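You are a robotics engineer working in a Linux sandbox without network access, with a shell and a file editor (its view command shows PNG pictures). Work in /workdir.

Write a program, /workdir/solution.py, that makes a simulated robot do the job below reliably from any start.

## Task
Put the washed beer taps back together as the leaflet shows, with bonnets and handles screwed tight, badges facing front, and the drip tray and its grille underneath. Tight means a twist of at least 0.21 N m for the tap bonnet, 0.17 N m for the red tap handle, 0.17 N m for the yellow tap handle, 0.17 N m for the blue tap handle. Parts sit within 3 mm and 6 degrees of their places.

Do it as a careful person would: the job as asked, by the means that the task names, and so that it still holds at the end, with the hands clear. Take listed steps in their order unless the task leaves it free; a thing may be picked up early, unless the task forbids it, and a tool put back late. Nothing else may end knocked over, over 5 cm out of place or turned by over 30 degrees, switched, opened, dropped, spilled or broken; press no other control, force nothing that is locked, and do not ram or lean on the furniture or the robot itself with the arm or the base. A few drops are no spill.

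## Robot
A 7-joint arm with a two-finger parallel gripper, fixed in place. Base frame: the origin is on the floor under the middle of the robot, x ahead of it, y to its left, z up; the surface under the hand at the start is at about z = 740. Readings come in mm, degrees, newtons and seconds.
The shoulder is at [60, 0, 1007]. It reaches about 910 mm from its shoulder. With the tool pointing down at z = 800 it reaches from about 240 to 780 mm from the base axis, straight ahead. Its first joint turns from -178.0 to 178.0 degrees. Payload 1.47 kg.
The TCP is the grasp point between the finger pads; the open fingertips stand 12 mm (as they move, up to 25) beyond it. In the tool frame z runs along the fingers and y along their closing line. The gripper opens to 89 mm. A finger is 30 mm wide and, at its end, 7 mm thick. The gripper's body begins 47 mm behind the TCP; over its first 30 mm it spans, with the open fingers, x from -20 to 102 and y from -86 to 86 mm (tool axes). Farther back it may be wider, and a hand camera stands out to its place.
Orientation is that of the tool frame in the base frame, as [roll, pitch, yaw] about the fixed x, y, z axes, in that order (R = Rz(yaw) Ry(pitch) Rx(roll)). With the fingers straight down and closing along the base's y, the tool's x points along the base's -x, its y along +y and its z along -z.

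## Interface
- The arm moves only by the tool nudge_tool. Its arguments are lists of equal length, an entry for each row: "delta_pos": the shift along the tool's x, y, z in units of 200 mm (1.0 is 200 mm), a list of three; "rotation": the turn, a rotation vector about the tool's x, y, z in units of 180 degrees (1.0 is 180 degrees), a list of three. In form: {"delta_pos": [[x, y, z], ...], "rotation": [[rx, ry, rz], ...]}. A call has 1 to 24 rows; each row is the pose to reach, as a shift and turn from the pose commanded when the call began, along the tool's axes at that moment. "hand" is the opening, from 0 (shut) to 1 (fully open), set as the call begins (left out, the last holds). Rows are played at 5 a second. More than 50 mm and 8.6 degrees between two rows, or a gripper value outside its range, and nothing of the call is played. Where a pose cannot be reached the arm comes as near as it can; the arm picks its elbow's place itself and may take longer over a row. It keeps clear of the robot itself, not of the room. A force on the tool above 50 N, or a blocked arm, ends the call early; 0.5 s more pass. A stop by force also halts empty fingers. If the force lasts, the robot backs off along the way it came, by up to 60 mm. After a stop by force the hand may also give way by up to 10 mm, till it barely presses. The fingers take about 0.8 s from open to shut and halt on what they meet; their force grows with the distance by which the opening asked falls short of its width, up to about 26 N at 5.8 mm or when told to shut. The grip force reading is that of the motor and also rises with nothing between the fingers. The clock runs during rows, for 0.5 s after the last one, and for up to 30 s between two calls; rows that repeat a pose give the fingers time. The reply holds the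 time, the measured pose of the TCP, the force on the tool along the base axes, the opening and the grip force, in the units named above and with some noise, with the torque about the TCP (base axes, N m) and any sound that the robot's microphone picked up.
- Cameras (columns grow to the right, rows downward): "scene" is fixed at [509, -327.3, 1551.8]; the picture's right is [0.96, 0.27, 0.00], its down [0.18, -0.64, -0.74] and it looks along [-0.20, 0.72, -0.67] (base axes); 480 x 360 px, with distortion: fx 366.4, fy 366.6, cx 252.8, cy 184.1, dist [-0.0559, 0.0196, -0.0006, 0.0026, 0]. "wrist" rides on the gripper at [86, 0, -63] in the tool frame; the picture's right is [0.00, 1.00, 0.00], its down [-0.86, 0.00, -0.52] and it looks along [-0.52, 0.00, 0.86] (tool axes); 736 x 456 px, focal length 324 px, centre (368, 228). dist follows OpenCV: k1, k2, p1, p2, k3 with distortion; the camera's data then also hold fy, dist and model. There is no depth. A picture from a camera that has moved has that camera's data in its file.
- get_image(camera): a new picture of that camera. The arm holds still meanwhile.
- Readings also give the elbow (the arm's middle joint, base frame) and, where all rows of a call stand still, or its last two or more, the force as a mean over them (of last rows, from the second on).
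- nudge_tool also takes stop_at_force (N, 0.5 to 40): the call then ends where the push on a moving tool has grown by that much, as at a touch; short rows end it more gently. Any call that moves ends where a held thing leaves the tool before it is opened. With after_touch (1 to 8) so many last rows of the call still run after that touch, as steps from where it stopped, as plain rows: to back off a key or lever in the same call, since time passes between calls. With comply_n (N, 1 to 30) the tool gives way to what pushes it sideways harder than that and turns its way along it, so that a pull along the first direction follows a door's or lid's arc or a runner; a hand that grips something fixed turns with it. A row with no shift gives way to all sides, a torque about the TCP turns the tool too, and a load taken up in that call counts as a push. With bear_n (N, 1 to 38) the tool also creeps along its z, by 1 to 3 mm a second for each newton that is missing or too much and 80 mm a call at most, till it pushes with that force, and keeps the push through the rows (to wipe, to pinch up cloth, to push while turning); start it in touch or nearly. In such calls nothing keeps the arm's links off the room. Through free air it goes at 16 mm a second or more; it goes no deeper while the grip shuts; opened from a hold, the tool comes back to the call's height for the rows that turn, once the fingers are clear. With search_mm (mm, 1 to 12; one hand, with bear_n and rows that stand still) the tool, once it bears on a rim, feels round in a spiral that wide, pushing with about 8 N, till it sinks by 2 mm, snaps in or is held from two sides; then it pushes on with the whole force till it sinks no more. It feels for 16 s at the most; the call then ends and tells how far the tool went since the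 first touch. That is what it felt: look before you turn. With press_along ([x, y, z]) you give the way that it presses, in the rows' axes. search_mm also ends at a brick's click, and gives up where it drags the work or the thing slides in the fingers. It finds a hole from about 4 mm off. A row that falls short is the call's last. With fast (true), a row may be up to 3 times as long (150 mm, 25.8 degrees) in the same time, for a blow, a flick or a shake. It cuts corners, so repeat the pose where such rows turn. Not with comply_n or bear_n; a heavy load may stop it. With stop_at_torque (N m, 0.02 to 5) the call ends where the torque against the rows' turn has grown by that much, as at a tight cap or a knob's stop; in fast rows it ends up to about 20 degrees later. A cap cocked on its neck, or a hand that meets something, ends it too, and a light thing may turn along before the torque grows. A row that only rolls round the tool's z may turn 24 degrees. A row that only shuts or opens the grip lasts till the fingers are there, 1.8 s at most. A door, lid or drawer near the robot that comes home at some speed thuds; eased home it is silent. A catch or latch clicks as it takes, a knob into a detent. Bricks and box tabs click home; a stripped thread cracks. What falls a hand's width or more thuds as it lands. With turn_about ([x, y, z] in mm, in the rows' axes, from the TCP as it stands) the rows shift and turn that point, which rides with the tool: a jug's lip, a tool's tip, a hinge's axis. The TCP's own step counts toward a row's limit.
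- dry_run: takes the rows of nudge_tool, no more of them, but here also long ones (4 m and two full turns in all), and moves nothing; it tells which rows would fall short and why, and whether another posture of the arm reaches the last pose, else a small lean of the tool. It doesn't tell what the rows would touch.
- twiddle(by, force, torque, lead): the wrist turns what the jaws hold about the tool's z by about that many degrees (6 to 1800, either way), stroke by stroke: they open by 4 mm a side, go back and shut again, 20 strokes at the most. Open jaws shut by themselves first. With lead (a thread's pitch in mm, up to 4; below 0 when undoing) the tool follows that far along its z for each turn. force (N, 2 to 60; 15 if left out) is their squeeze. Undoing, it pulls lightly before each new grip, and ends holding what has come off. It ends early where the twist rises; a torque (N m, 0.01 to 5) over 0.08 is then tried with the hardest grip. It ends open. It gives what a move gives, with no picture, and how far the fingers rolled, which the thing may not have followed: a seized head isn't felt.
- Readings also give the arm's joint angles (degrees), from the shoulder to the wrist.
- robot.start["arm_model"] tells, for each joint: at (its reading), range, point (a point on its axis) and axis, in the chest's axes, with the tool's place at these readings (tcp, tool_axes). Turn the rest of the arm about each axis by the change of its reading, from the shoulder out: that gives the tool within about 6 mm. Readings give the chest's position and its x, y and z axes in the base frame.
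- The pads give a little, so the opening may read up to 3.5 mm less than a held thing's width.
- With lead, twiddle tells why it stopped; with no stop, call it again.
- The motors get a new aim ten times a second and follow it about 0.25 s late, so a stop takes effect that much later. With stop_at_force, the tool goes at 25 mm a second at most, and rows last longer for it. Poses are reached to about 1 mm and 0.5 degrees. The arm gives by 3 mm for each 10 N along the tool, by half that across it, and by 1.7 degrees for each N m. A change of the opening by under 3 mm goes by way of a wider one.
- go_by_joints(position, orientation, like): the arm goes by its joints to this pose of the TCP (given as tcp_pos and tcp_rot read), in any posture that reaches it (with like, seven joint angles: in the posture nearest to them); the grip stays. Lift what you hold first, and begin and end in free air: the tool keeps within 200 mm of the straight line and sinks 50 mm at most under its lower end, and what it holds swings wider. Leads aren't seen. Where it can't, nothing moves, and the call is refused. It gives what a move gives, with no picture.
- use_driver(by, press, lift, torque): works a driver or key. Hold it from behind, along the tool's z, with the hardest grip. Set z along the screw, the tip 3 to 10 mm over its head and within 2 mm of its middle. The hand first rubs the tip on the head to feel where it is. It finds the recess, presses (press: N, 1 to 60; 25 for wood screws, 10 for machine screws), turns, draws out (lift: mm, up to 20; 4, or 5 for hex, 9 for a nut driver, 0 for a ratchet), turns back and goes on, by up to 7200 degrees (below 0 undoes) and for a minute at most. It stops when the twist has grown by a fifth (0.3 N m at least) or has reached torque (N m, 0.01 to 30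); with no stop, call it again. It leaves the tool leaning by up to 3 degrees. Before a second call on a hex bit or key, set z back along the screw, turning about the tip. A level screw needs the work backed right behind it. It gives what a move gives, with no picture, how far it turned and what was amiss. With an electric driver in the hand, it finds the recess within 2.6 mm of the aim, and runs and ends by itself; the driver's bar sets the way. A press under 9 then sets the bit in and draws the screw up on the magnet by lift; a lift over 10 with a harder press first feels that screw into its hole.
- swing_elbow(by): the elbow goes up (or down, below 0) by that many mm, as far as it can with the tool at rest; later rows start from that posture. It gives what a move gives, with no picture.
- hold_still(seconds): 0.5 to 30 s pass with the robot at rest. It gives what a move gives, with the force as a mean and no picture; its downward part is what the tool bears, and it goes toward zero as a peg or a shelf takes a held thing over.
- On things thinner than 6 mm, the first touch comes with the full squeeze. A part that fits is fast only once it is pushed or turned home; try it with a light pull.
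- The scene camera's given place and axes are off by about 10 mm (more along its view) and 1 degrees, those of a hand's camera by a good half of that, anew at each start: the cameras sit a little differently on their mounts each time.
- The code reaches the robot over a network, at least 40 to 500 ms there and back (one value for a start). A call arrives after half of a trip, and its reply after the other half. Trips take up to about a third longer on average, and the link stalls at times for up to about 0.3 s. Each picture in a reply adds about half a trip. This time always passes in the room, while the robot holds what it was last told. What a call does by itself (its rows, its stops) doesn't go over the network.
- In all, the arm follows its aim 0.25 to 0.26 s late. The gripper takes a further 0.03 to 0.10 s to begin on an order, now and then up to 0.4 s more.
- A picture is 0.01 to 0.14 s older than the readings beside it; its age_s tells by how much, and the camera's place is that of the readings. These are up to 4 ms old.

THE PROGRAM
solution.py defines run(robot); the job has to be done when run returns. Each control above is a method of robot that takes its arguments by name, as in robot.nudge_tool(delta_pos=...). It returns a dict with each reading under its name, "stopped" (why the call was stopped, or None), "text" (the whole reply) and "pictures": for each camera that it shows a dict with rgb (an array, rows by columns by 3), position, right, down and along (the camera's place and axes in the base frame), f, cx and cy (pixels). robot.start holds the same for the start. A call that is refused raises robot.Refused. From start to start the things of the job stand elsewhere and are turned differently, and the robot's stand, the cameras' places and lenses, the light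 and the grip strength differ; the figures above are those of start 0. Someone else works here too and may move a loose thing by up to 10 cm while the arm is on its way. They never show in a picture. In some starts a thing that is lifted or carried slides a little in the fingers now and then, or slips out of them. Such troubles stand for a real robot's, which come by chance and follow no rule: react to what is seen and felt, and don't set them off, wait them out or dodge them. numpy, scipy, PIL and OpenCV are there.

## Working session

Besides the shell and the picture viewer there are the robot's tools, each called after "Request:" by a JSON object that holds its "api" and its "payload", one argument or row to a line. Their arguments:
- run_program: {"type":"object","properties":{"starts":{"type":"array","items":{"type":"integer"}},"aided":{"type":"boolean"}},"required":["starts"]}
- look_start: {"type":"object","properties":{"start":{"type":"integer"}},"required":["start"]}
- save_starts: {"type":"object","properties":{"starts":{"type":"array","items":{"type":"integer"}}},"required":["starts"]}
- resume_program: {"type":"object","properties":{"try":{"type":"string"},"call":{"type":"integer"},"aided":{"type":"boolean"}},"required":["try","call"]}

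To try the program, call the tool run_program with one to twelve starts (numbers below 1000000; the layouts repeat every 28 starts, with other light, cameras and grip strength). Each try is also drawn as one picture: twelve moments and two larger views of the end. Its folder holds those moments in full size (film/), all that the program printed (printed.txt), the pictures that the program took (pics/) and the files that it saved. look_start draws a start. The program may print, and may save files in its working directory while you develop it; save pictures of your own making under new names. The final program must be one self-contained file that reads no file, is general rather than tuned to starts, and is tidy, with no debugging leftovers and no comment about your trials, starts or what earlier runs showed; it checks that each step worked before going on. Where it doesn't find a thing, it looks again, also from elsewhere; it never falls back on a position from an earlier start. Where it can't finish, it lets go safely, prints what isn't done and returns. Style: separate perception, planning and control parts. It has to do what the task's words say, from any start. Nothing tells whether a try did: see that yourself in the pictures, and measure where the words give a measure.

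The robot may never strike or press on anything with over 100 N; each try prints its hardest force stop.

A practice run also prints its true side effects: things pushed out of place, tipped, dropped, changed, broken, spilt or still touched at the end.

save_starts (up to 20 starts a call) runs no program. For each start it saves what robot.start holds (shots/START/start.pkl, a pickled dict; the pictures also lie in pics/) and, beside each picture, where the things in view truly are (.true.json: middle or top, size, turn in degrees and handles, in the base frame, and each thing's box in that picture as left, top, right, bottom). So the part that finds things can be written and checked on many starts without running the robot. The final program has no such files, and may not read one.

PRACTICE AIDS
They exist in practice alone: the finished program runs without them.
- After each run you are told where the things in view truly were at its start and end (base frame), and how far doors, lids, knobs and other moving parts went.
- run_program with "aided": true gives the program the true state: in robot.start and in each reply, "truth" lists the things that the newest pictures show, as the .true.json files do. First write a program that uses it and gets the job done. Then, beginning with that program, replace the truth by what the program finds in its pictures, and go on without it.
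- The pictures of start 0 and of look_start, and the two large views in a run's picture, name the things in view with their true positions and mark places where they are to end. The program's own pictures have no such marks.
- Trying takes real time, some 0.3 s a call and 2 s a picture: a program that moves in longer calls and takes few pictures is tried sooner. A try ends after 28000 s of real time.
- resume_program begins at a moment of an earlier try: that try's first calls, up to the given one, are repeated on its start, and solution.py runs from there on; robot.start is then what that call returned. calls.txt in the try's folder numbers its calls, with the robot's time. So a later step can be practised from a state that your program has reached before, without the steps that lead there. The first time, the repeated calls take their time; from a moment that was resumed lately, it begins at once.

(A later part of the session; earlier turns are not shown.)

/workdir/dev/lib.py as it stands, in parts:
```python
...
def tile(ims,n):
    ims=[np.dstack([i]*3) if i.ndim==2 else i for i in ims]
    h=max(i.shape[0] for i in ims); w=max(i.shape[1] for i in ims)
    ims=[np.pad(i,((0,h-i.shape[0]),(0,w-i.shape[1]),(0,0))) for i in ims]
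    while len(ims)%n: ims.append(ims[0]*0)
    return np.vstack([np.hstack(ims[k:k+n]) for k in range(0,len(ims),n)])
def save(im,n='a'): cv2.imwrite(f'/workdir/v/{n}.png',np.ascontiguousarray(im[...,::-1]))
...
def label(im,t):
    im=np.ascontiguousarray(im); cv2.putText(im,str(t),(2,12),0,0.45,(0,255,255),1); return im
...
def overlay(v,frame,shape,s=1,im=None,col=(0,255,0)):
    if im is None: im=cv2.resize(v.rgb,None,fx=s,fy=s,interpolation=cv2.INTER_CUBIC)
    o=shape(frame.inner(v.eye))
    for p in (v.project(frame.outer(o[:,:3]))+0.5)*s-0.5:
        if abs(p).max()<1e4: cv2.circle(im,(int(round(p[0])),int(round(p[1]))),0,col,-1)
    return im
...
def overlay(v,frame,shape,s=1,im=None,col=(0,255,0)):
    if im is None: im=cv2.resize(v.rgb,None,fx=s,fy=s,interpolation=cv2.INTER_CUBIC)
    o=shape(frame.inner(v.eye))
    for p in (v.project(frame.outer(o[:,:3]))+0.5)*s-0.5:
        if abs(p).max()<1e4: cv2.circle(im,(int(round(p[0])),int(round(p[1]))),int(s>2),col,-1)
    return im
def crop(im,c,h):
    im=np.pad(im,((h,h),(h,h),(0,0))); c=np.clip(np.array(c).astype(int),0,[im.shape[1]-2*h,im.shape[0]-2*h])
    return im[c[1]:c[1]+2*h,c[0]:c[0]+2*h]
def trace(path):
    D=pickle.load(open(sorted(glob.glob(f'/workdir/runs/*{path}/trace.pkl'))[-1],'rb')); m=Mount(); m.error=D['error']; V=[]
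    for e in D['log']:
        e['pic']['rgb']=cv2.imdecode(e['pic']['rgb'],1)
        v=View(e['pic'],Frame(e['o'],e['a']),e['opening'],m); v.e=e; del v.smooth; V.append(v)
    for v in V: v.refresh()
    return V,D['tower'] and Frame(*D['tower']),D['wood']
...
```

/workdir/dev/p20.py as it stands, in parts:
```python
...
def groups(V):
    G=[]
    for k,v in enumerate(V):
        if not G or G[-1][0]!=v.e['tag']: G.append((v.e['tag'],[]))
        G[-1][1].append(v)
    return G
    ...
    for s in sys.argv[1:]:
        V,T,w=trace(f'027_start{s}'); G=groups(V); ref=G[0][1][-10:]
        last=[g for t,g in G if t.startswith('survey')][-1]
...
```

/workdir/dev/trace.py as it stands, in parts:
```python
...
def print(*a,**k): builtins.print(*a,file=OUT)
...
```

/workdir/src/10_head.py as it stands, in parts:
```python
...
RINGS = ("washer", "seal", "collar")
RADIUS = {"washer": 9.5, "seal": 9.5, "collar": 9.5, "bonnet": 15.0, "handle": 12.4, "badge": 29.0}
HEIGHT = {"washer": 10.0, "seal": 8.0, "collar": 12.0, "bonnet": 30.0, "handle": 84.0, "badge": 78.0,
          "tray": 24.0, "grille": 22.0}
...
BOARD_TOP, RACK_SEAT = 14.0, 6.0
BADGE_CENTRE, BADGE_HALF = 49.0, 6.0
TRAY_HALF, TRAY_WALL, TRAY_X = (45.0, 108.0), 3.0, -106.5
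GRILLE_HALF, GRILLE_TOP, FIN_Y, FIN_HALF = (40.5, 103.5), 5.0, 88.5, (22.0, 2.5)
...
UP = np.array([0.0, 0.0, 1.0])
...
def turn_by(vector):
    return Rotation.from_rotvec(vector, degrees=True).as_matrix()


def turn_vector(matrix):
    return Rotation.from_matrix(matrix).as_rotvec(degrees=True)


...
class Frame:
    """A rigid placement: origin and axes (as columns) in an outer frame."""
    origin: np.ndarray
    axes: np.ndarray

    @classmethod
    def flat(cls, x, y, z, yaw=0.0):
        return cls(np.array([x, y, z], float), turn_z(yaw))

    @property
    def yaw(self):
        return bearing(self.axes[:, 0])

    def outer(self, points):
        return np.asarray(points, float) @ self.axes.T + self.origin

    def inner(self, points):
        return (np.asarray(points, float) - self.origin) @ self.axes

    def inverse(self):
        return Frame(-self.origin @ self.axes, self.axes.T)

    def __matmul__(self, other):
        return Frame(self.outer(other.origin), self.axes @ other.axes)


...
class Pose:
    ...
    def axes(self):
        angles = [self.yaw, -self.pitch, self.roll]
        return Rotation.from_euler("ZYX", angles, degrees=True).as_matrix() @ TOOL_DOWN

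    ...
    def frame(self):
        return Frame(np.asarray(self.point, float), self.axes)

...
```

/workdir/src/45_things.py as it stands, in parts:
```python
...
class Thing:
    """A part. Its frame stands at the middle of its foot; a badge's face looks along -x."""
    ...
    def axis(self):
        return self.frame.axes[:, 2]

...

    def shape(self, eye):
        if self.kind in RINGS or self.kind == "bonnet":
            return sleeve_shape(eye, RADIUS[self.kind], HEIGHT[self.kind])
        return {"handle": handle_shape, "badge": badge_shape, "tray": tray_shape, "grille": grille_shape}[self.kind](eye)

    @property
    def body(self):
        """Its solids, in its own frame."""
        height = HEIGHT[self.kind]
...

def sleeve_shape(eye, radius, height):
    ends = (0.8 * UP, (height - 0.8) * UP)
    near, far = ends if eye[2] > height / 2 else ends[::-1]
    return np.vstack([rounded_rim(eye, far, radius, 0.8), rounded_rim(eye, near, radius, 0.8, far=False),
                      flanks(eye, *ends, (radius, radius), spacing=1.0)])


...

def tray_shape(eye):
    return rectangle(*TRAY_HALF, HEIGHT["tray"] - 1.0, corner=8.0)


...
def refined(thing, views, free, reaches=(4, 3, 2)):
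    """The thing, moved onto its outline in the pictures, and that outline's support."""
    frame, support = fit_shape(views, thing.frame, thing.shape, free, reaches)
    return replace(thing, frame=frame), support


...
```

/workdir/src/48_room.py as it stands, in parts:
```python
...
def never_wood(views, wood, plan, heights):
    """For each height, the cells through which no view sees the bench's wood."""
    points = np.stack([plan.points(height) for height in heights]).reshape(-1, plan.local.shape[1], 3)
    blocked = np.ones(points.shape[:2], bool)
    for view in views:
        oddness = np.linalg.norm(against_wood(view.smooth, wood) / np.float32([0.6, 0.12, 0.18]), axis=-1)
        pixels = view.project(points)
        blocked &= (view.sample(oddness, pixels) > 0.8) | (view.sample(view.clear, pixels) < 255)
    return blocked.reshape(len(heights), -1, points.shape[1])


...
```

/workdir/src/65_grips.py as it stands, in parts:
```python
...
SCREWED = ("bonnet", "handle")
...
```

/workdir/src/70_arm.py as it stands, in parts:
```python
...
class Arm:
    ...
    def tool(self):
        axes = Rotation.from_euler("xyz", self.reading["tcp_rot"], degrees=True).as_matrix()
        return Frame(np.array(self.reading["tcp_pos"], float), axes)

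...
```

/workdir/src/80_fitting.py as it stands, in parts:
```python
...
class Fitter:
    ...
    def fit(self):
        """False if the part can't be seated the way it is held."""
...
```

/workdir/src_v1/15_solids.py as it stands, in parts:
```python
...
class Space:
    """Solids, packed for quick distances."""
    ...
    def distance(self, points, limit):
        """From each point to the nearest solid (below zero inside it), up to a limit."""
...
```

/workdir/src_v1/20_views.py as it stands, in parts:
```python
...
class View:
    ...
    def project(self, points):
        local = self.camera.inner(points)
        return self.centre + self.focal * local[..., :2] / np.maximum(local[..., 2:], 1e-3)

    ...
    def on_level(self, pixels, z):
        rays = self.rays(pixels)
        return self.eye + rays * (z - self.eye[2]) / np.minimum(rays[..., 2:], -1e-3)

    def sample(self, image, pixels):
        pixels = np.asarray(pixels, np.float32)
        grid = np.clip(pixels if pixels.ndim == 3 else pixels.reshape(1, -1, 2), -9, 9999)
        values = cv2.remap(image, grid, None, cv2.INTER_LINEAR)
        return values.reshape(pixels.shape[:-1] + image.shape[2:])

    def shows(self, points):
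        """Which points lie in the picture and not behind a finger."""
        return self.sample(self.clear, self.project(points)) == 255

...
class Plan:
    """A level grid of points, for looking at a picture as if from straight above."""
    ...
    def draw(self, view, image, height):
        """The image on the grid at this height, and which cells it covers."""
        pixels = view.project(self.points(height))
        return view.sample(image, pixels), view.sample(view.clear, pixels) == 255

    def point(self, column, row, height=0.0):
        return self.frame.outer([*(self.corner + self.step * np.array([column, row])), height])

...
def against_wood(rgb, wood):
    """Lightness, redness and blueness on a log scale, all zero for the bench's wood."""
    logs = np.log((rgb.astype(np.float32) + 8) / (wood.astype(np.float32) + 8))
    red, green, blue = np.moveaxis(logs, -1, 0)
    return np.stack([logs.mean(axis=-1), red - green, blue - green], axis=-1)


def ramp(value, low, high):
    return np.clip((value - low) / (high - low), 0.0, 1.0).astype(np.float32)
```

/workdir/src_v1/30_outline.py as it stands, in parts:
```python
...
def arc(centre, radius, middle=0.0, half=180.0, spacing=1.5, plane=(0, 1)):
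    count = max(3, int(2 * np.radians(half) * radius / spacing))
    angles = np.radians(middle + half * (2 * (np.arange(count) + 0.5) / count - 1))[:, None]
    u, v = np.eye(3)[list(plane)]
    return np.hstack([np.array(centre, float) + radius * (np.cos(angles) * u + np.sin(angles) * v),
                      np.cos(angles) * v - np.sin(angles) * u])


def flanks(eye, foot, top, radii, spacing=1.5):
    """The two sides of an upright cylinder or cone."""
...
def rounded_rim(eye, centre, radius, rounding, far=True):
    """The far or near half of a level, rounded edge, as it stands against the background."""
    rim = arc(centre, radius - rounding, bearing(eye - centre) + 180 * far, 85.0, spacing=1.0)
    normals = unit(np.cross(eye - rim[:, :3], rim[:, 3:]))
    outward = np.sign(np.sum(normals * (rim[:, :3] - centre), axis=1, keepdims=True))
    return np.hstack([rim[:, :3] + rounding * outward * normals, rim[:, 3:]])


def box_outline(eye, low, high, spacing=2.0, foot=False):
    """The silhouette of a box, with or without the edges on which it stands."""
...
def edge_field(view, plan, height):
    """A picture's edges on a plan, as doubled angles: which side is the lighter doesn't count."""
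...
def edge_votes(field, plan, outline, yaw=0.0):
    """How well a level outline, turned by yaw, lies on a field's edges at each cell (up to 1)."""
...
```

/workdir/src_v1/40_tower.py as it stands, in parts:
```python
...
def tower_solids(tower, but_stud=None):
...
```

View /workdir/v/a.png

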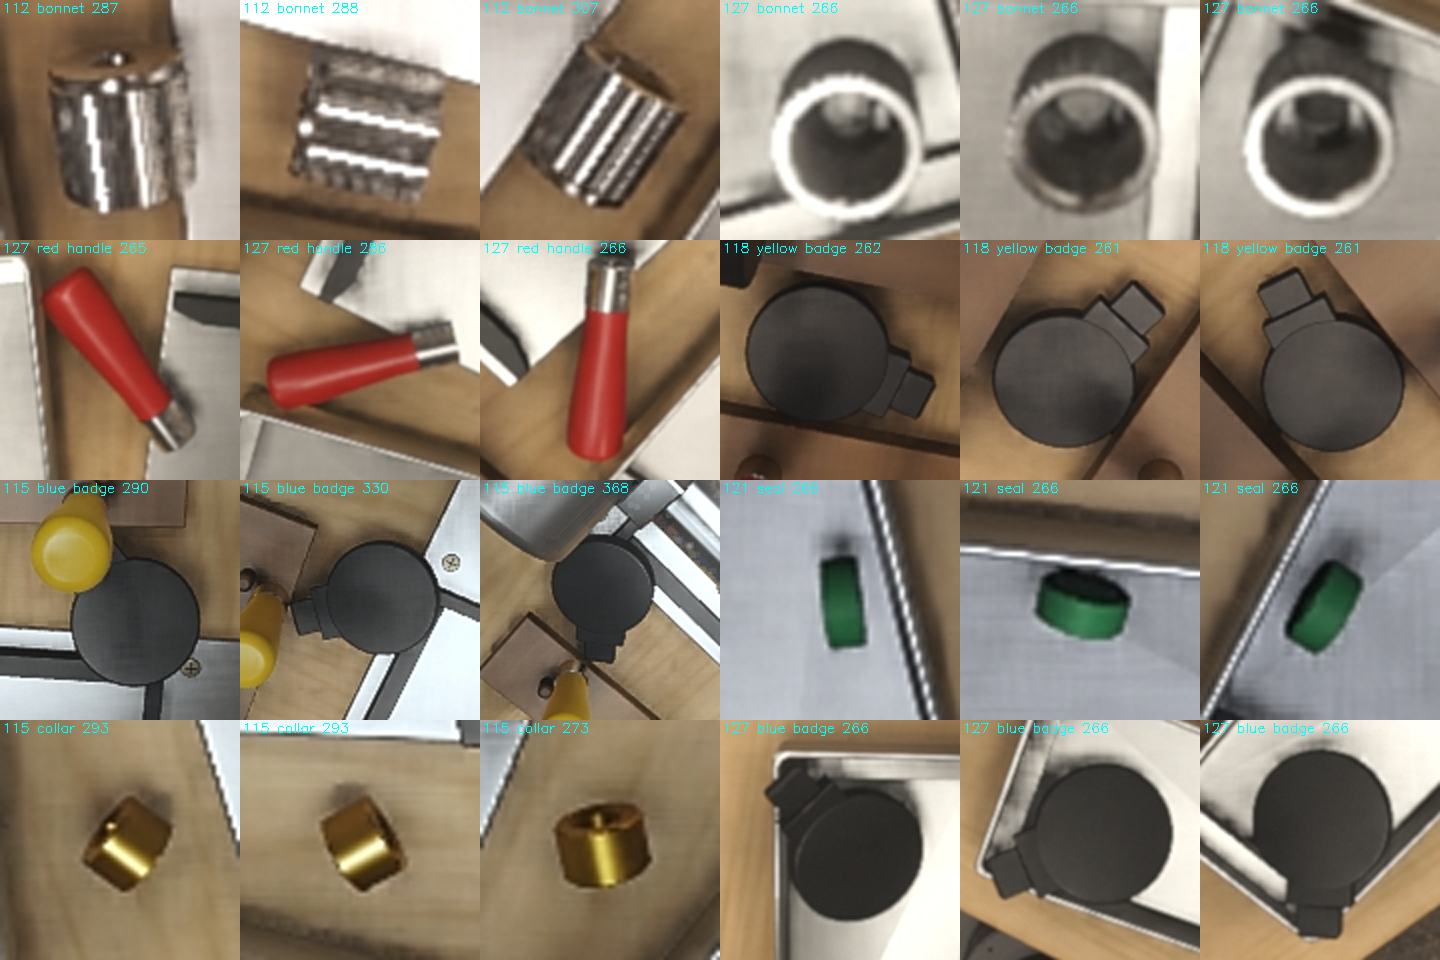

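```bash
cd /workdir; python3 - <<'E'
p='src/45_things.py'; s=open(p).read()
old=s[s.index("def sleeve_shape("):s.index("def tray_shape(")]
new='''def end_rim(eye, height, outward, radius, rounding):
    """The half of an end's rim that belongs to the silhouette; outward is 1 for a top, -1 for a foot."""
    return rounded_rim(eye, height * UP, radius, rounding, far=outward * (eye[2] - height) > 0)


def sleeve_shape(eye, radius, height):
    low, high = 0.8, height - 0.8
    return np.vstack([end_rim(eye, low, -1, radius, 0.8), end_rim(eye, high, 1, radius, 0.8),
                      flanks(eye, low * UP, high * UP, (radius, radius), spacing=1.0)])


def bonnet_shape(eye):
    """From below, its wide bore shows too."""
    outline = sleeve_shape(eye, RADIUS["bonnet"], HEIGHT["bonnet"])
    if eye[2] < -0.2 * np.linalg.norm(eye):
        outline = np.vstack([outline, arc((0, 0, 0), BONNET_BORE, spacing=1.0)])
    return outline


def handle_shape(eye):
    radius, height = RADIUS["handle"], HEIGHT["handle"]
    return np.vstack([end_rim(eye, height - 5, 1, radius, 5.0), end_rim(eye, 0.8, -1, 8.6, 0.8),
                      flanks(eye, 18 * UP, (height - 8) * UP, (8.3, radius), spacing=2.0),
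                      flanks(eye, 2 * UP, 17 * UP, (8.3, 8.3), spacing=2.0)])


def badge_shape(eye, with_stem):
    """The disc is a short sleeve that lies on its side; from the front, its face shows too."""
    disc = Frame(np.array([BADGE_HALF, 0.0, BADGE_CENTRE]), turn_by([0, -90, 0]))
    outline = sleeve_shape(disc.inner(eye), RADIUS["badge"], 2 * BADGE_HALF)[::2]
    if eye[0] < -0.2 * np.linalg.norm(eye):
        outline = np.vstack([outline, arc(2 * BADGE_HALF * UP, RADIUS["badge"] - 1.5, spacing=2.0)])
    outline = np.hstack([disc.outer(outline[:, :3]), outline[:, 3:] @ disc.axes.T])
    outline = outline[(np.abs(outline[:, 1]) > 15) | (outline[:, 2] > BADGE_CENTRE)]
    if with_stem:
        for (x, y), (low, high) in BADGE_STEM:
            box = box_outline(eye, (-x, -y, low), (x, y, high), spacing=1.0, foot=not low)
            outline = np.vstack([outline, box[box[:, 2] < high - 0.1]])
    return outline


'''
s=s.replace(old,new)
old=s[s.index("    def shape(self, eye):"):s.index("    @property\n    def body")]
new='''    def shape(self, eye):
        if self.kind in RINGS:
            return sleeve_shape(eye, RADIUS[self.kind], HEIGHT[self.kind])
        if self.kind == "badge":
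            return badge_shape(eye, with_stem=self.frame.origin[2] > 0 and self.lying)
        return {"bonnet": bonnet_shape, "handle": handle_shape, "tray": tray_shape, "grille": grille_shape}[self.kind](eye)

'''
s=s.replace(old,new)
open(p,'w').write(s)
p='src/10_head.py'; s=open(p).read()
s=s.replace("BADGE_CENTRE, BADGE_HALF = 49.0, 6.0\n","BONNET_BORE = 12.0\nBADGE_CENTRE, BADGE_HALF, BADGE_STEM = 49.0, 6.0, (((4.5, 10.0), (0.0, 12.0)), ((5.5, 14.0), (12.0, 23.0)))\n")
open(p,'w').write(s)
E
cat > src/47_fallen.py <<'E'
# ======================================================================================
# Perception: things that have fallen
# ======================================================================================


def changes(before, after, wood, plan, height):
    """How much of what two rounds of pictures show at each cell is new, and not bare bench."""
    total, count = 0.0, 0.0
    for view in after:
        earlier = min(before, key=lambda other: np.linalg.norm(other.eye - view.eye))
        (old, seen_old), (new, seen_new) = (plan.draw(one, against_wood(one.smooth, wood), height) for one in (earlier, view))
        seen = seen_old & seen_new
        if np.linalg.norm(earlier.eye - view.eye) < 8.0 and seen.sum() > 100:
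            old += np.median((new - old)[seen], axis=0)
            change = np.maximum(np.maximum(new - cv2.dilate(old, None), cv2.erode(old, None) - new), 0)
            change = ramp(np.linalg.norm(change / np.float32([0.25, 0.12, 0.18]), axis=-1), 0.3, 1.0)
            total = total + seen * cv2.blur(change * ramp(oddness(new), 0.5, 1.0), (7, 7))
            count = count + seen
    return total / (count + 0.7) + np.zeros(plan.local.shape[:2])


def resting_frames(kind):
    """The ways in which a part can rest on a level, with its middle over the origin."""
    if kind in ("tray", "grille"):
        return [Frame.flat(0, 0, 0, yaw) for yaw in range(0, 180, 3)]
    half, thick = HEIGHT[kind] / 2, {"badge": BADGE_HALF, "handle": 10.5}.get(kind, RADIUS[kind])
    tips = {"badge": (90, -90), "handle": (87,)}.get(kind, (90,))
    frames = [Frame.flat(0, 0, thick, yaw) @ Frame(np.zeros(3), turn_by([0, tip, 0])) @ Frame.flat(0, 0, -half)
              for tip in tips for yaw in range(0, 180 if kind in RINGS else 360, 8 if kind == "handle" else 12)]
    ends = {"badge": (), "bonnet": (0, 180)}.get(kind, (0,))
    return frames + [Frame(half * UP, turn_by([tip, 0, 0])) @ Frame.flat(0, 0, -half) for tip in ends]


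def find_fallen(thing, views, spot):
    """The best placement of a part near a spot on the bench, however it lies, and its support."""
    reach = TRAY_HALF[1] if thing.kind in ("tray", "grille") else HEIGHT[thing.kind] / 2
    span = 16.0 + 0.6 * reach
    plan, level = Plan(Frame(spot, np.eye(3)), *[(-span - reach - 25, span + reach + 25)] * 2, 1.5), 12.0
    near = np.abs(plan.local).max(axis=-1) < span
    fields = [[cv2.GaussianBlur(layer, (0, 0), 0.7) for layer in edge_field(view, plan, level)] for view in views]
    guesses = []
    for rest, floor in product(resting_frames(thing.kind), (0.0, 5.0, 10.0, 15.0)):
        guess = replace(thing, frame=Frame(spot + floor * UP, np.eye(3)) @ rest)
        votes = []
        for view, field in zip(views, fields):
            outline = guess.shape(guess.frame.inner(view.eye))
            points, ahead = (view.on_level(view.project(guess.frame.outer(outline[:, :3] + step * outline[:, 3:])), spot[2] + level)
                             for step in (0.0, 0.5))
            votes.append(edge_votes(field, plan, np.hstack([(points - spot) * [1, 1, 0], ahead - points])))
        _, score, _, cell = cv2.minMaxLoc(np.where(near, np.mean(votes, axis=0), -1.0))
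        guesses.append((score, replace(guess, frame=Frame(plan.point(*cell) - spot, np.eye(3)) @ guess.frame)))
    fits, tried = [], []
    for _, guess in sorted(guesses, key=lambda entry: -entry[0]):
        if len(fits) < 6 and all(np.linalg.norm(turn_vector(guess.frame.axes @ other.T)) > 20 for other in tried):
            tried.append(guess.frame.axes)
            fits.append(refined(guess, views, "xyzab" + "c" * (thing.kind not in RINGS + SCREWED), (5, 4, 3, 2, 2)))
    return max(fits, key=lambda fit: fit[1])


E
python3 - <<'E'
p='/workdir/src/48_room.py'; s=open(p).read()
s=s.replace("""        oddness = np.linalg.norm(against_wood(view.smooth, wood) / np.float32([0.6, 0.12, 0.18]), axis=-1)
        pixels = view.project(points)
        blocked &= (view.sample(oddness, pixels) > 0.8)""","""        odd, pixels = oddness(against_wood(view.smooth, wood)), view.project(points)
        blocked &= (view.sample(odd, pixels) > 0.8)""")
open(p,'w').write(s)
p='/workdir/src/20_views.py'; s=open(p).read()
s=s.replace("def ramp(",'''def oddness(tones):
    """Above 1 for what is neither the bench's wood nor a shadow on it."""
    return np.linalg.norm(tones / np.float32([0.6, 0.12, 0.18]), axis=-1)


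def ramp(''')
open(p,'w').write(s)
E
cat > dev/p22.py <<'E'
import sys; sys.path.insert(0,'dev')
from lib import *
from p20 import groups
def sees(solids,view,point):
    way=np.linspace(point,view.eye,80)[3:]
    return view.shows(point[None])[0] and Space(solids).distance(way,10.).min()>0
ims=[]
for s in sys.argv[1:]:
    V,T,w=trace(f'027_start{s}'); G=groups(V); ref=G[0][1][-10:]; prev=None
    for i,(tag,g) in enumerate(G):
        if not tag.startswith('survey'): continue
        name=tag[7:]; kind=name.split()[-1]; close=G[i+1][1] if i+1<len(G) and G[i+1][0].startswith('close') else []
        plan=Plan(T,(-400,220),(-560,330),1.5)
        if prev is None:
            prev=g
            if not close: continue
            c=np.mean([v.tool.origin for v in close],axis=0); t=min([t for v in close for t in v.e['truth'] if kind in t['name']],key=lambda t:np.linalg.norm((t['centre']-c)[:2]))
            cands=[(np.array([*t['centre'][:2],T.origin[2]])+[8,-6,0],1)]
        else:
            N=np.max([changes(prev,g,w,plan,h) for h in (6,18)],axis=0); prev=g
            n,lab,st,cen=cv2.connectedComponentsWithStats(np.uint8(N>0.45))
            cands=sorted([(plan.point(*cen[k]),st[k,4]) for k in range(1,n) if st[k,4]>15],key=lambda c:-c[1])[:3]
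        for spot,area in cands:
            t0=time.time()
            vs=[v for v in g+close if sees(tower_solids(T),v,spot+10*UP)]
            vs=sorted(vs,key=lambda v:np.linalg.norm(v.eye-spot))[:6]
            if not vs: continue
            th,sup=find_fallen(Thing(kind,T,name[:-len(kind)].strip()),vs,spot)
            ts=[t for v in g+close for t in v.e['truth'] if kind in t['name'] and np.linalg.norm(t['centre']-th.middle)<30]
            t=min(ts,key=lambda t:np.linalg.norm(t['centre']-th.middle)) if ts else None
            print(s,name,'area',area,T.inner(th.middle).round(),'tilt',round(np.degrees(np.arccos(th.axis[2]))),f'sup {sup:.2f} n{len(vs)} {time.time()-t0:.0f}s',t and (th.middle-t['centre']).round(1),t and t['tilt'] or '',flush=True)
            if sup>0.42 or t:
                v=vs[0]; h=int(324/np.linalg.norm(v.eye-spot)*(HEIGHT[kind]/2+14))*3
                ims.append(label(cv2.resize(crop(overlay(v,th.frame,th.shape,3),v.project(th.middle)*3,h),(200,200),interpolation=cv2.INTER_AREA),f"{s} {name} {sup:.2f}"))
save(tile(ims,8),'a'+sys.argv[1])
E
(python3 dev/p22.py 112 115 118 121 > v/o1.txt 2>&1 & python3 dev/p22.py 124 127 133 136 > v/o2.txt 2>&1; wait); cat v/o1.txt v/o2.txt | sed -E 's/ +/ /g'; python3 -c "
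import cv2,numpy as np
cv2.imwrite('/workdir/v/a.png',np.vstack([cv2.imread('/workdir/v/a112.png'),cv2.imread('/workdir/v/a124.png')]))"
```

```text
112 red badge area 1 [-149. 31. 10.] tilt 88 sup 0.75 n6 19s [-0.3 -0.2 -0.7] 90
112 seal area 192 [-256. -41. 8.] tilt 12 sup 0.96 n6 5s [0.5 0.2 0.1] 180
112 bonnet area 648 [-172. -45. 14.] tilt 90 sup 0.78 n6 7s [ 0. 0.5 -0.7] 90
112 blue handle area 1402 [-124. 44. 17.] tilt 87 sup 0.87 n6 12s None 
112 blue handle area 304 [-160. 141. 14.] tilt 88 sup 0.43 n6 15s None 
112 blue handle area 297 [-194. -24. 22.] tilt 85 sup 0.52 n6 12s None 
112 bonnet area 549 [-167. -165. 14.] tilt 90 sup 0.71 n6 7s None 
112 collar area 206 [-263. -62. 13.] tilt 91 sup 0.93 n6 5s [ 0. 0.2 -0.1] 90
112 blue badge area 722 [-151. 284. 19.] tilt 93 sup 0.39 n6 14s None 
115 blue badge area 1 [-75. 148. 13.] tilt 77 sup 0.70 n6 16s [ 0.2 -0.3 0.7] 78
115 seal area 190 [-226. -298. 4.] tilt 2 sup 1.00 n6 4s [0. 0.2 0.5] 
115 bonnet area 593 [-138. -21. 19.] tilt 1 sup 0.85 n6 7s None 
115 yellow handle area 1656 [-94. 175. 23.] tilt 85 sup 0.75 n6 12s None 
115 bonnet area 489 [ -66. -320. 15.] tilt 89 sup 0.81 n6 9s None 
115 bonnet area 18 [-102. -174. 15.] tilt 87 sup 0.26 n6 11s None 
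115 collar area 164 [-183. -94. 9.] tilt 90 sup 0.99 n6 5s [ 0.2 -0.1 0.2] 90
115 red badge area 543 [-134. 306. 23.] tilt 88 sup 0.38 n6 21s None 
118 red badge area 1 [-263. 283. 5.] tilt 93 sup 0.69 n6 15s [ 0.2 0.4 -1.9] 90
118 collar area 193 [-41. -56. 12.] tilt 25 sup 0.70 n6 4s [ 0.9 -0.4 0.3] 
118 bonnet area 260 [-183. -330. 15.] tilt 1 sup 0.84 n6 9s None 
118 yellow handle area 1098 [-184. 75. 12.] tilt 88 sup 0.71 n6 12s None 
118 yellow handle area 410 [-114. 175. 14.] tilt 87 sup 0.47 n6 11s None 
118 bonnet area 427 [-260. -174. 14.] tilt 5 sup 0.69 n6 8s None 
118 collar area 196 [-132. -283. 6.] tilt 4 sup 0.85 n6 4s [ 0.4 0.2 -0.1] 
118 yellow badge area 1760 [-153. 216. 5.] tilt 89 sup 0.64 n6 18s [-0.4 0.1 -1.3] 90
118 yellow badge area 776 [-38. 273. 18.] tilt 89 sup 0.23 n6 23s None 
121 red badge area 1 [-113. -164. 4.] tilt 88 sup 0.75 n6 16s [ 0.1 0.5 -1.6] 90
121 seal area 151 [-233. 17. 13.] tilt 90 sup 0.92 n6 3s [-0.1 0.2 -0.3] 90
121 bonnet area 112 [201. 344. 16.] tilt 91 sup 0.75 n6 8s None 
121 bonnet area 50 [201. 344. 15.] tilt 91 sup 0.75 n5 7s None 
121 bonnet area 473 [-229. -359. 14.] tilt 90 sup 0.87 n5 8s None 
121 blue badge area 1930 [ -81. -148. 6.] tilt 93 sup 0.59 n6 14s [ 0.1 0.9 -2.6] 92
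121 blue badge area 1256 [-136. -188. 4.] tilt 90 sup 0.69 n6 17s [-0.2 1.1 -1.6] 90
121 blue badge area 491 [-184. 311. 16.] tilt 87 sup 0.41 n5 16s None 
124 seal area 172 [-129. -156. 4.] tilt 2 sup 1.00 n6 4s [ 0.5 -1.3 0.6] 
124 bonnet area 618 [-137. 38. 19.] tilt 1 sup 0.80 n6 6s [ 0.2 -0.6 -0.5] 
124 blue handle area 1139 [-253. -25. 16.] tilt 87 sup 0.84 n6 13s None 
124 blue handle area 327 [-200. 174. 7.] tilt 92 sup 0.53 n5 11s None 
124 collar area 538 [-215. -235. 27.] tilt 101 sup 0.59 n6 4s None 
124 collar area 220 [-170. -64. 8.] tilt 15 sup 0.82 n6 5s [ 0.6 -0.3 0.7] 17
124 red badge area 2744 [-74. 226. 15.] tilt 92 sup 0.56 n6 21s [-0.7 -1.1 0.4] 95
127 red badge area 1 [-48. 161. 16.] tilt 104 sup 0.58 n6 16s [-0.9 -0.2 -2.4] 101
127 seal area 187 [-161. -240. 4.] tilt 3 sup 0.99 n6 5s [0.5 0.4 0.1] 
127 bonnet area 543 [-230. -167. 15.] tilt 91 sup 0.74 n6 6s None 
127 red handle area 1217 [-176. 90. 14.] tilt 93 sup 0.79 n6 11s [0.4 0.1 0.7] 92
127 red handle area 359 [-132. 139. 5.] tilt 92 sup 0.28 n6 9s None 
127 bonnet area 572 [-214. -58. 19.] tilt 179 sup 0.73 n6 6s [ 1. 0.1 -0.4] 180
127 collar area 221 [-200. -154. 7.] tilt 7 sup 0.80 n6 4s [0.3 0.1 0.5] 
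127 blue badge area 1715 [-271. 85. 19.] tilt 102 sup 0.52 n6 19s [-0.8 -0.7 -2. ] 104
127 blue badge area 745 [-137. 295. 17.] tilt 84 sup 0.40 n6 20s None 
133 red badge area 1 [-37. 143. 17.] tilt 89 sup 0.56 n6 19s [ 0.7 -1.3 -3. ] 89
133 washer area 140 [-141. 42. 10.] tilt 0 sup 0.95 n6 5s [-0.5 -0.1 -0.2] 
133 bonnet area 39 [-208. -143. 13.] tilt 178 sup 0.24 n6 5s None 
133 bonnet area 27 [-233. 118. 15.] tilt 74 sup 0.45 n6 7s None 
133 bonnet area 18 [-233. 118. 15.] tilt 74 sup 0.45 n6 7s None 
133 yellow handle area 1152 [-91. 191. 56.] tilt 1 sup 0.75 n6 11s [-0.6 -0.1 -0.4] 
133 yellow handle area 957 [-42. 146. 16.] tilt 96 sup 0.59 n5 10s None 
133 yellow handle area 329 [-42. 146. 16.] tilt 96 sup 0.60 n5 10s None 
133 bonnet area 379 [-103. -189. 14.] tilt 2 sup 0.76 n6 9s None 
133 bonnet area 175 [-258. -140. 16.] tilt 11 sup 0.36 n6 7s None 
133 collar area 118 [-184. -82. 6.] tilt 4 sup 0.76 n6 4s [ 0.3 -0.6 -0.4] 
133 yellow badge area 612 [-77. 261. 8.] tilt 102 sup 0.41 n5 19s None 
136 yellow badge area 1 [-95. 128. 19.] tilt 85 sup 0.68 n6 19s [ 0.1 0.9 -1.6] 88
136 collar area 237 [-145. -65. 11.] tilt 1 sup 0.99 n6 4s [ 0. -0.3 0.3] 
136 bonnet area 447 [-155. -188. 13.] tilt 1 sup 0.75 n6 6s [ 0.6 -0.4 -1.6] 
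136 blue handle area 1376 [-149. 17. 15.] tilt 85 sup 0.84 n6 12s None 
136 blue handle area 324 [-183. 164. 55.] tilt 0 sup 0.87 n6 12s [ 0.9 0.4 -0.8] 
136 collar area 218 [-97. -53. 14.] tilt 89 sup 0.95 n6 3s [ 0.2 0.6 -0.4] 90
136 red badge area 1991 [152. 242. 6.] tilt 93 sup 0.76 n6 18s [-0. 0.9 0. ] 90
136 red badge area 740 [-46. 262. 22.] tilt 90 sup 0.35 n6 18s None 
136 red badge area 103 [-102. 120. 21.] tilt 90 sup 0.57 n6 12s [ 0.2 -0.2 -0.3] 90
```

View /workdir/v/a.png

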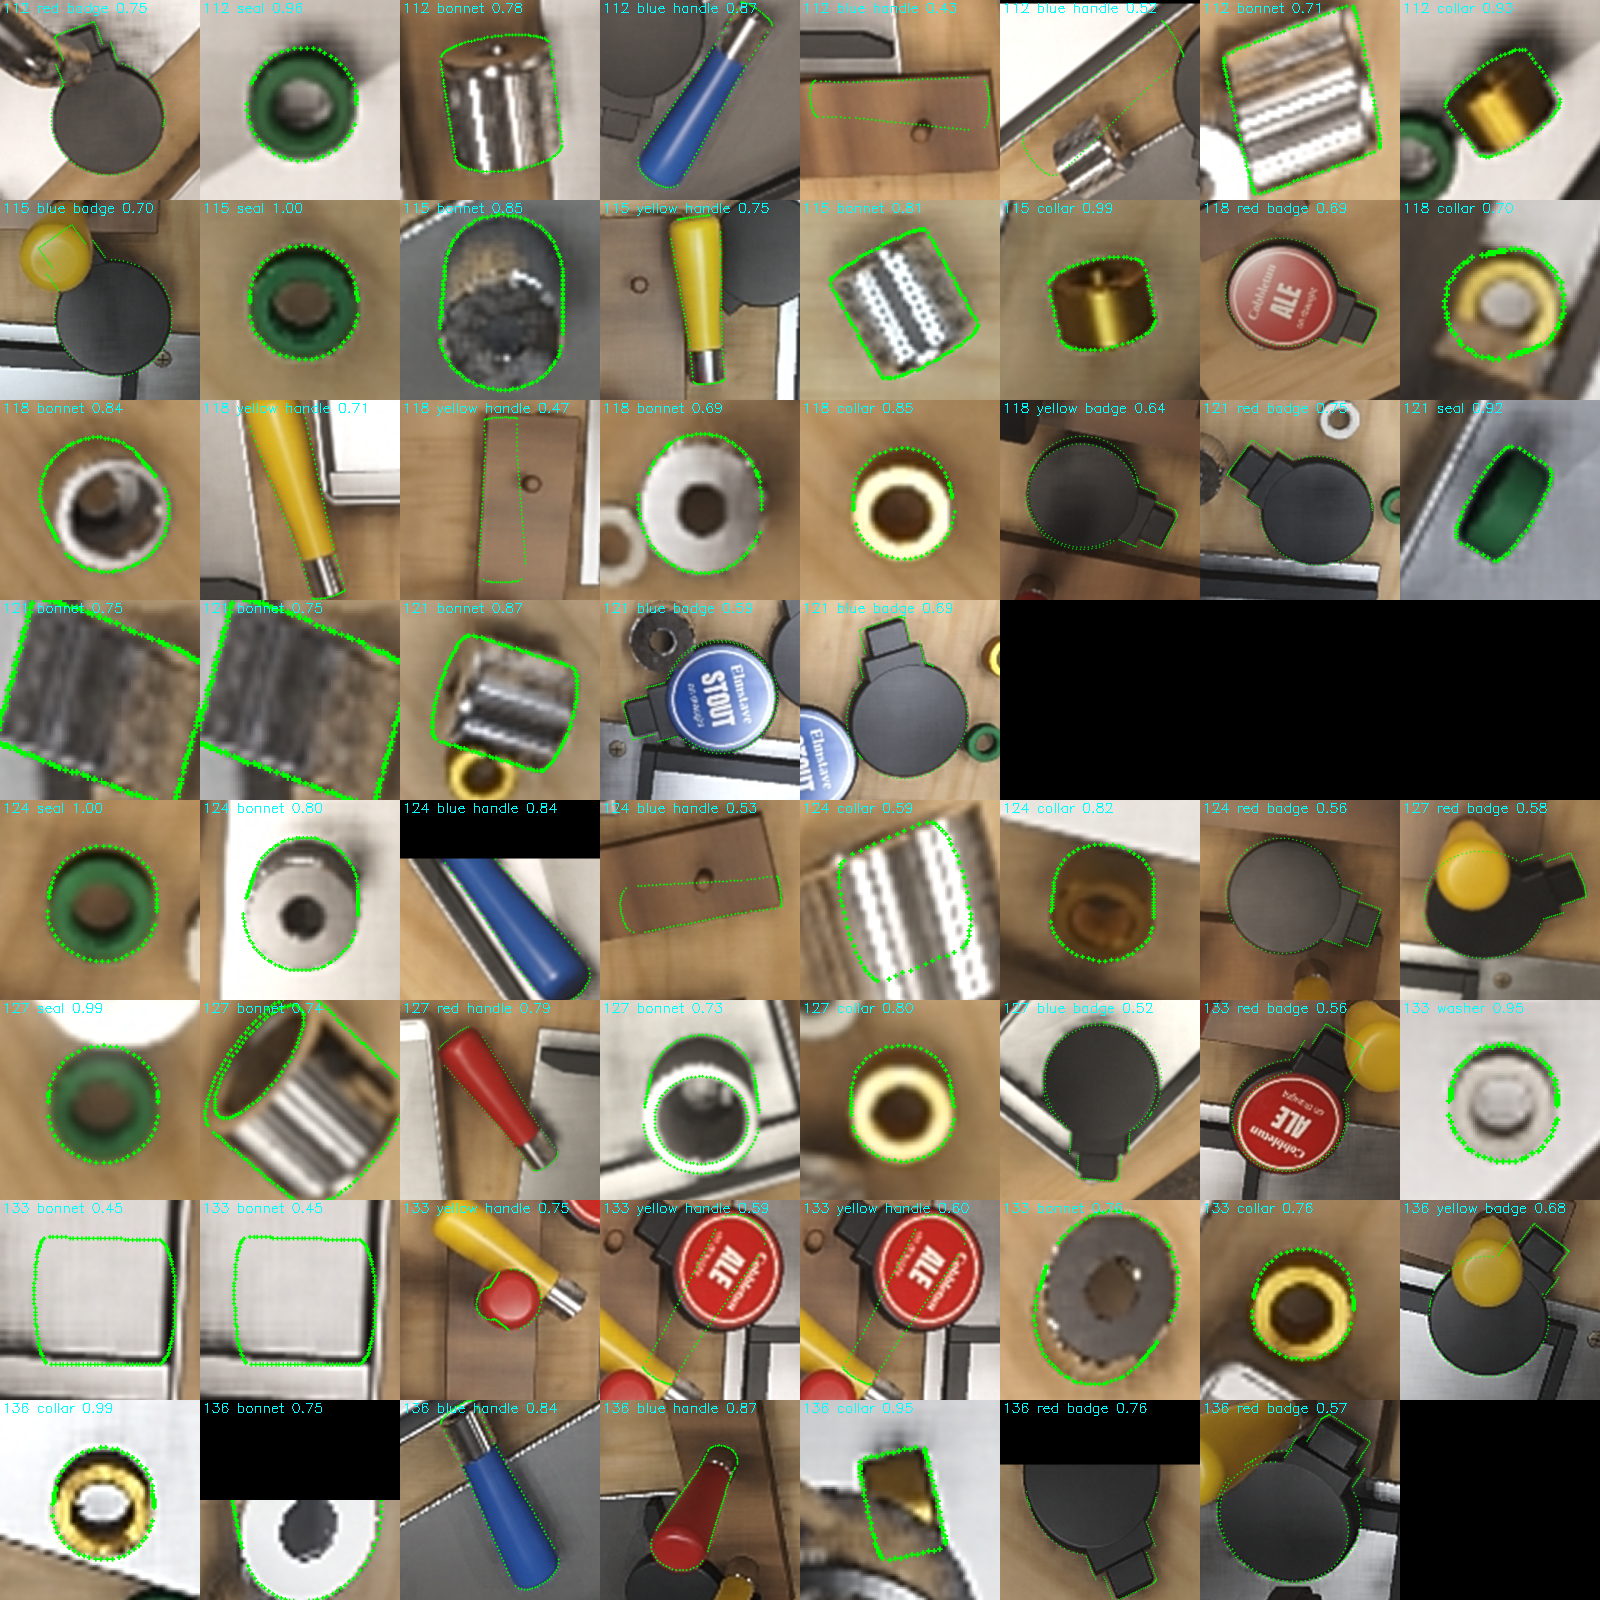

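```bash
cd /workdir
cat > dev/p23.py <<'E'
import sys; sys.path.insert(0,'dev')
from lib import *
ims=[]
for s in (112,121):
    V,T,w=trace(f'027_start{s}')
    for v in V:
        if v.e['tag']=='held' and v.e['held']:
            kind,o,a=v.e['held']; th=Thing(kind,v.tool@Frame(o,a))
            shape=(lambda e:badge_shape(e,True)) if kind=='badge' else th.shape
            im=overlay(v,th.frame,shape,3); im[np.kron(v.clear,np.ones((3,3)))==0]//=2
            h={'badge':130,'handle':90,'bonnet':75}.get(kind,50)*3
            ims.append(label(cv2.resize(crop(im,v.project(th.middle)*3,h),(320,320),interpolation=cv2.INTER_AREA),f"{s} {kind}"))
save(tile(ims[:12],4))
E
python3 dev/p23.py
```

```text
(no output)
```

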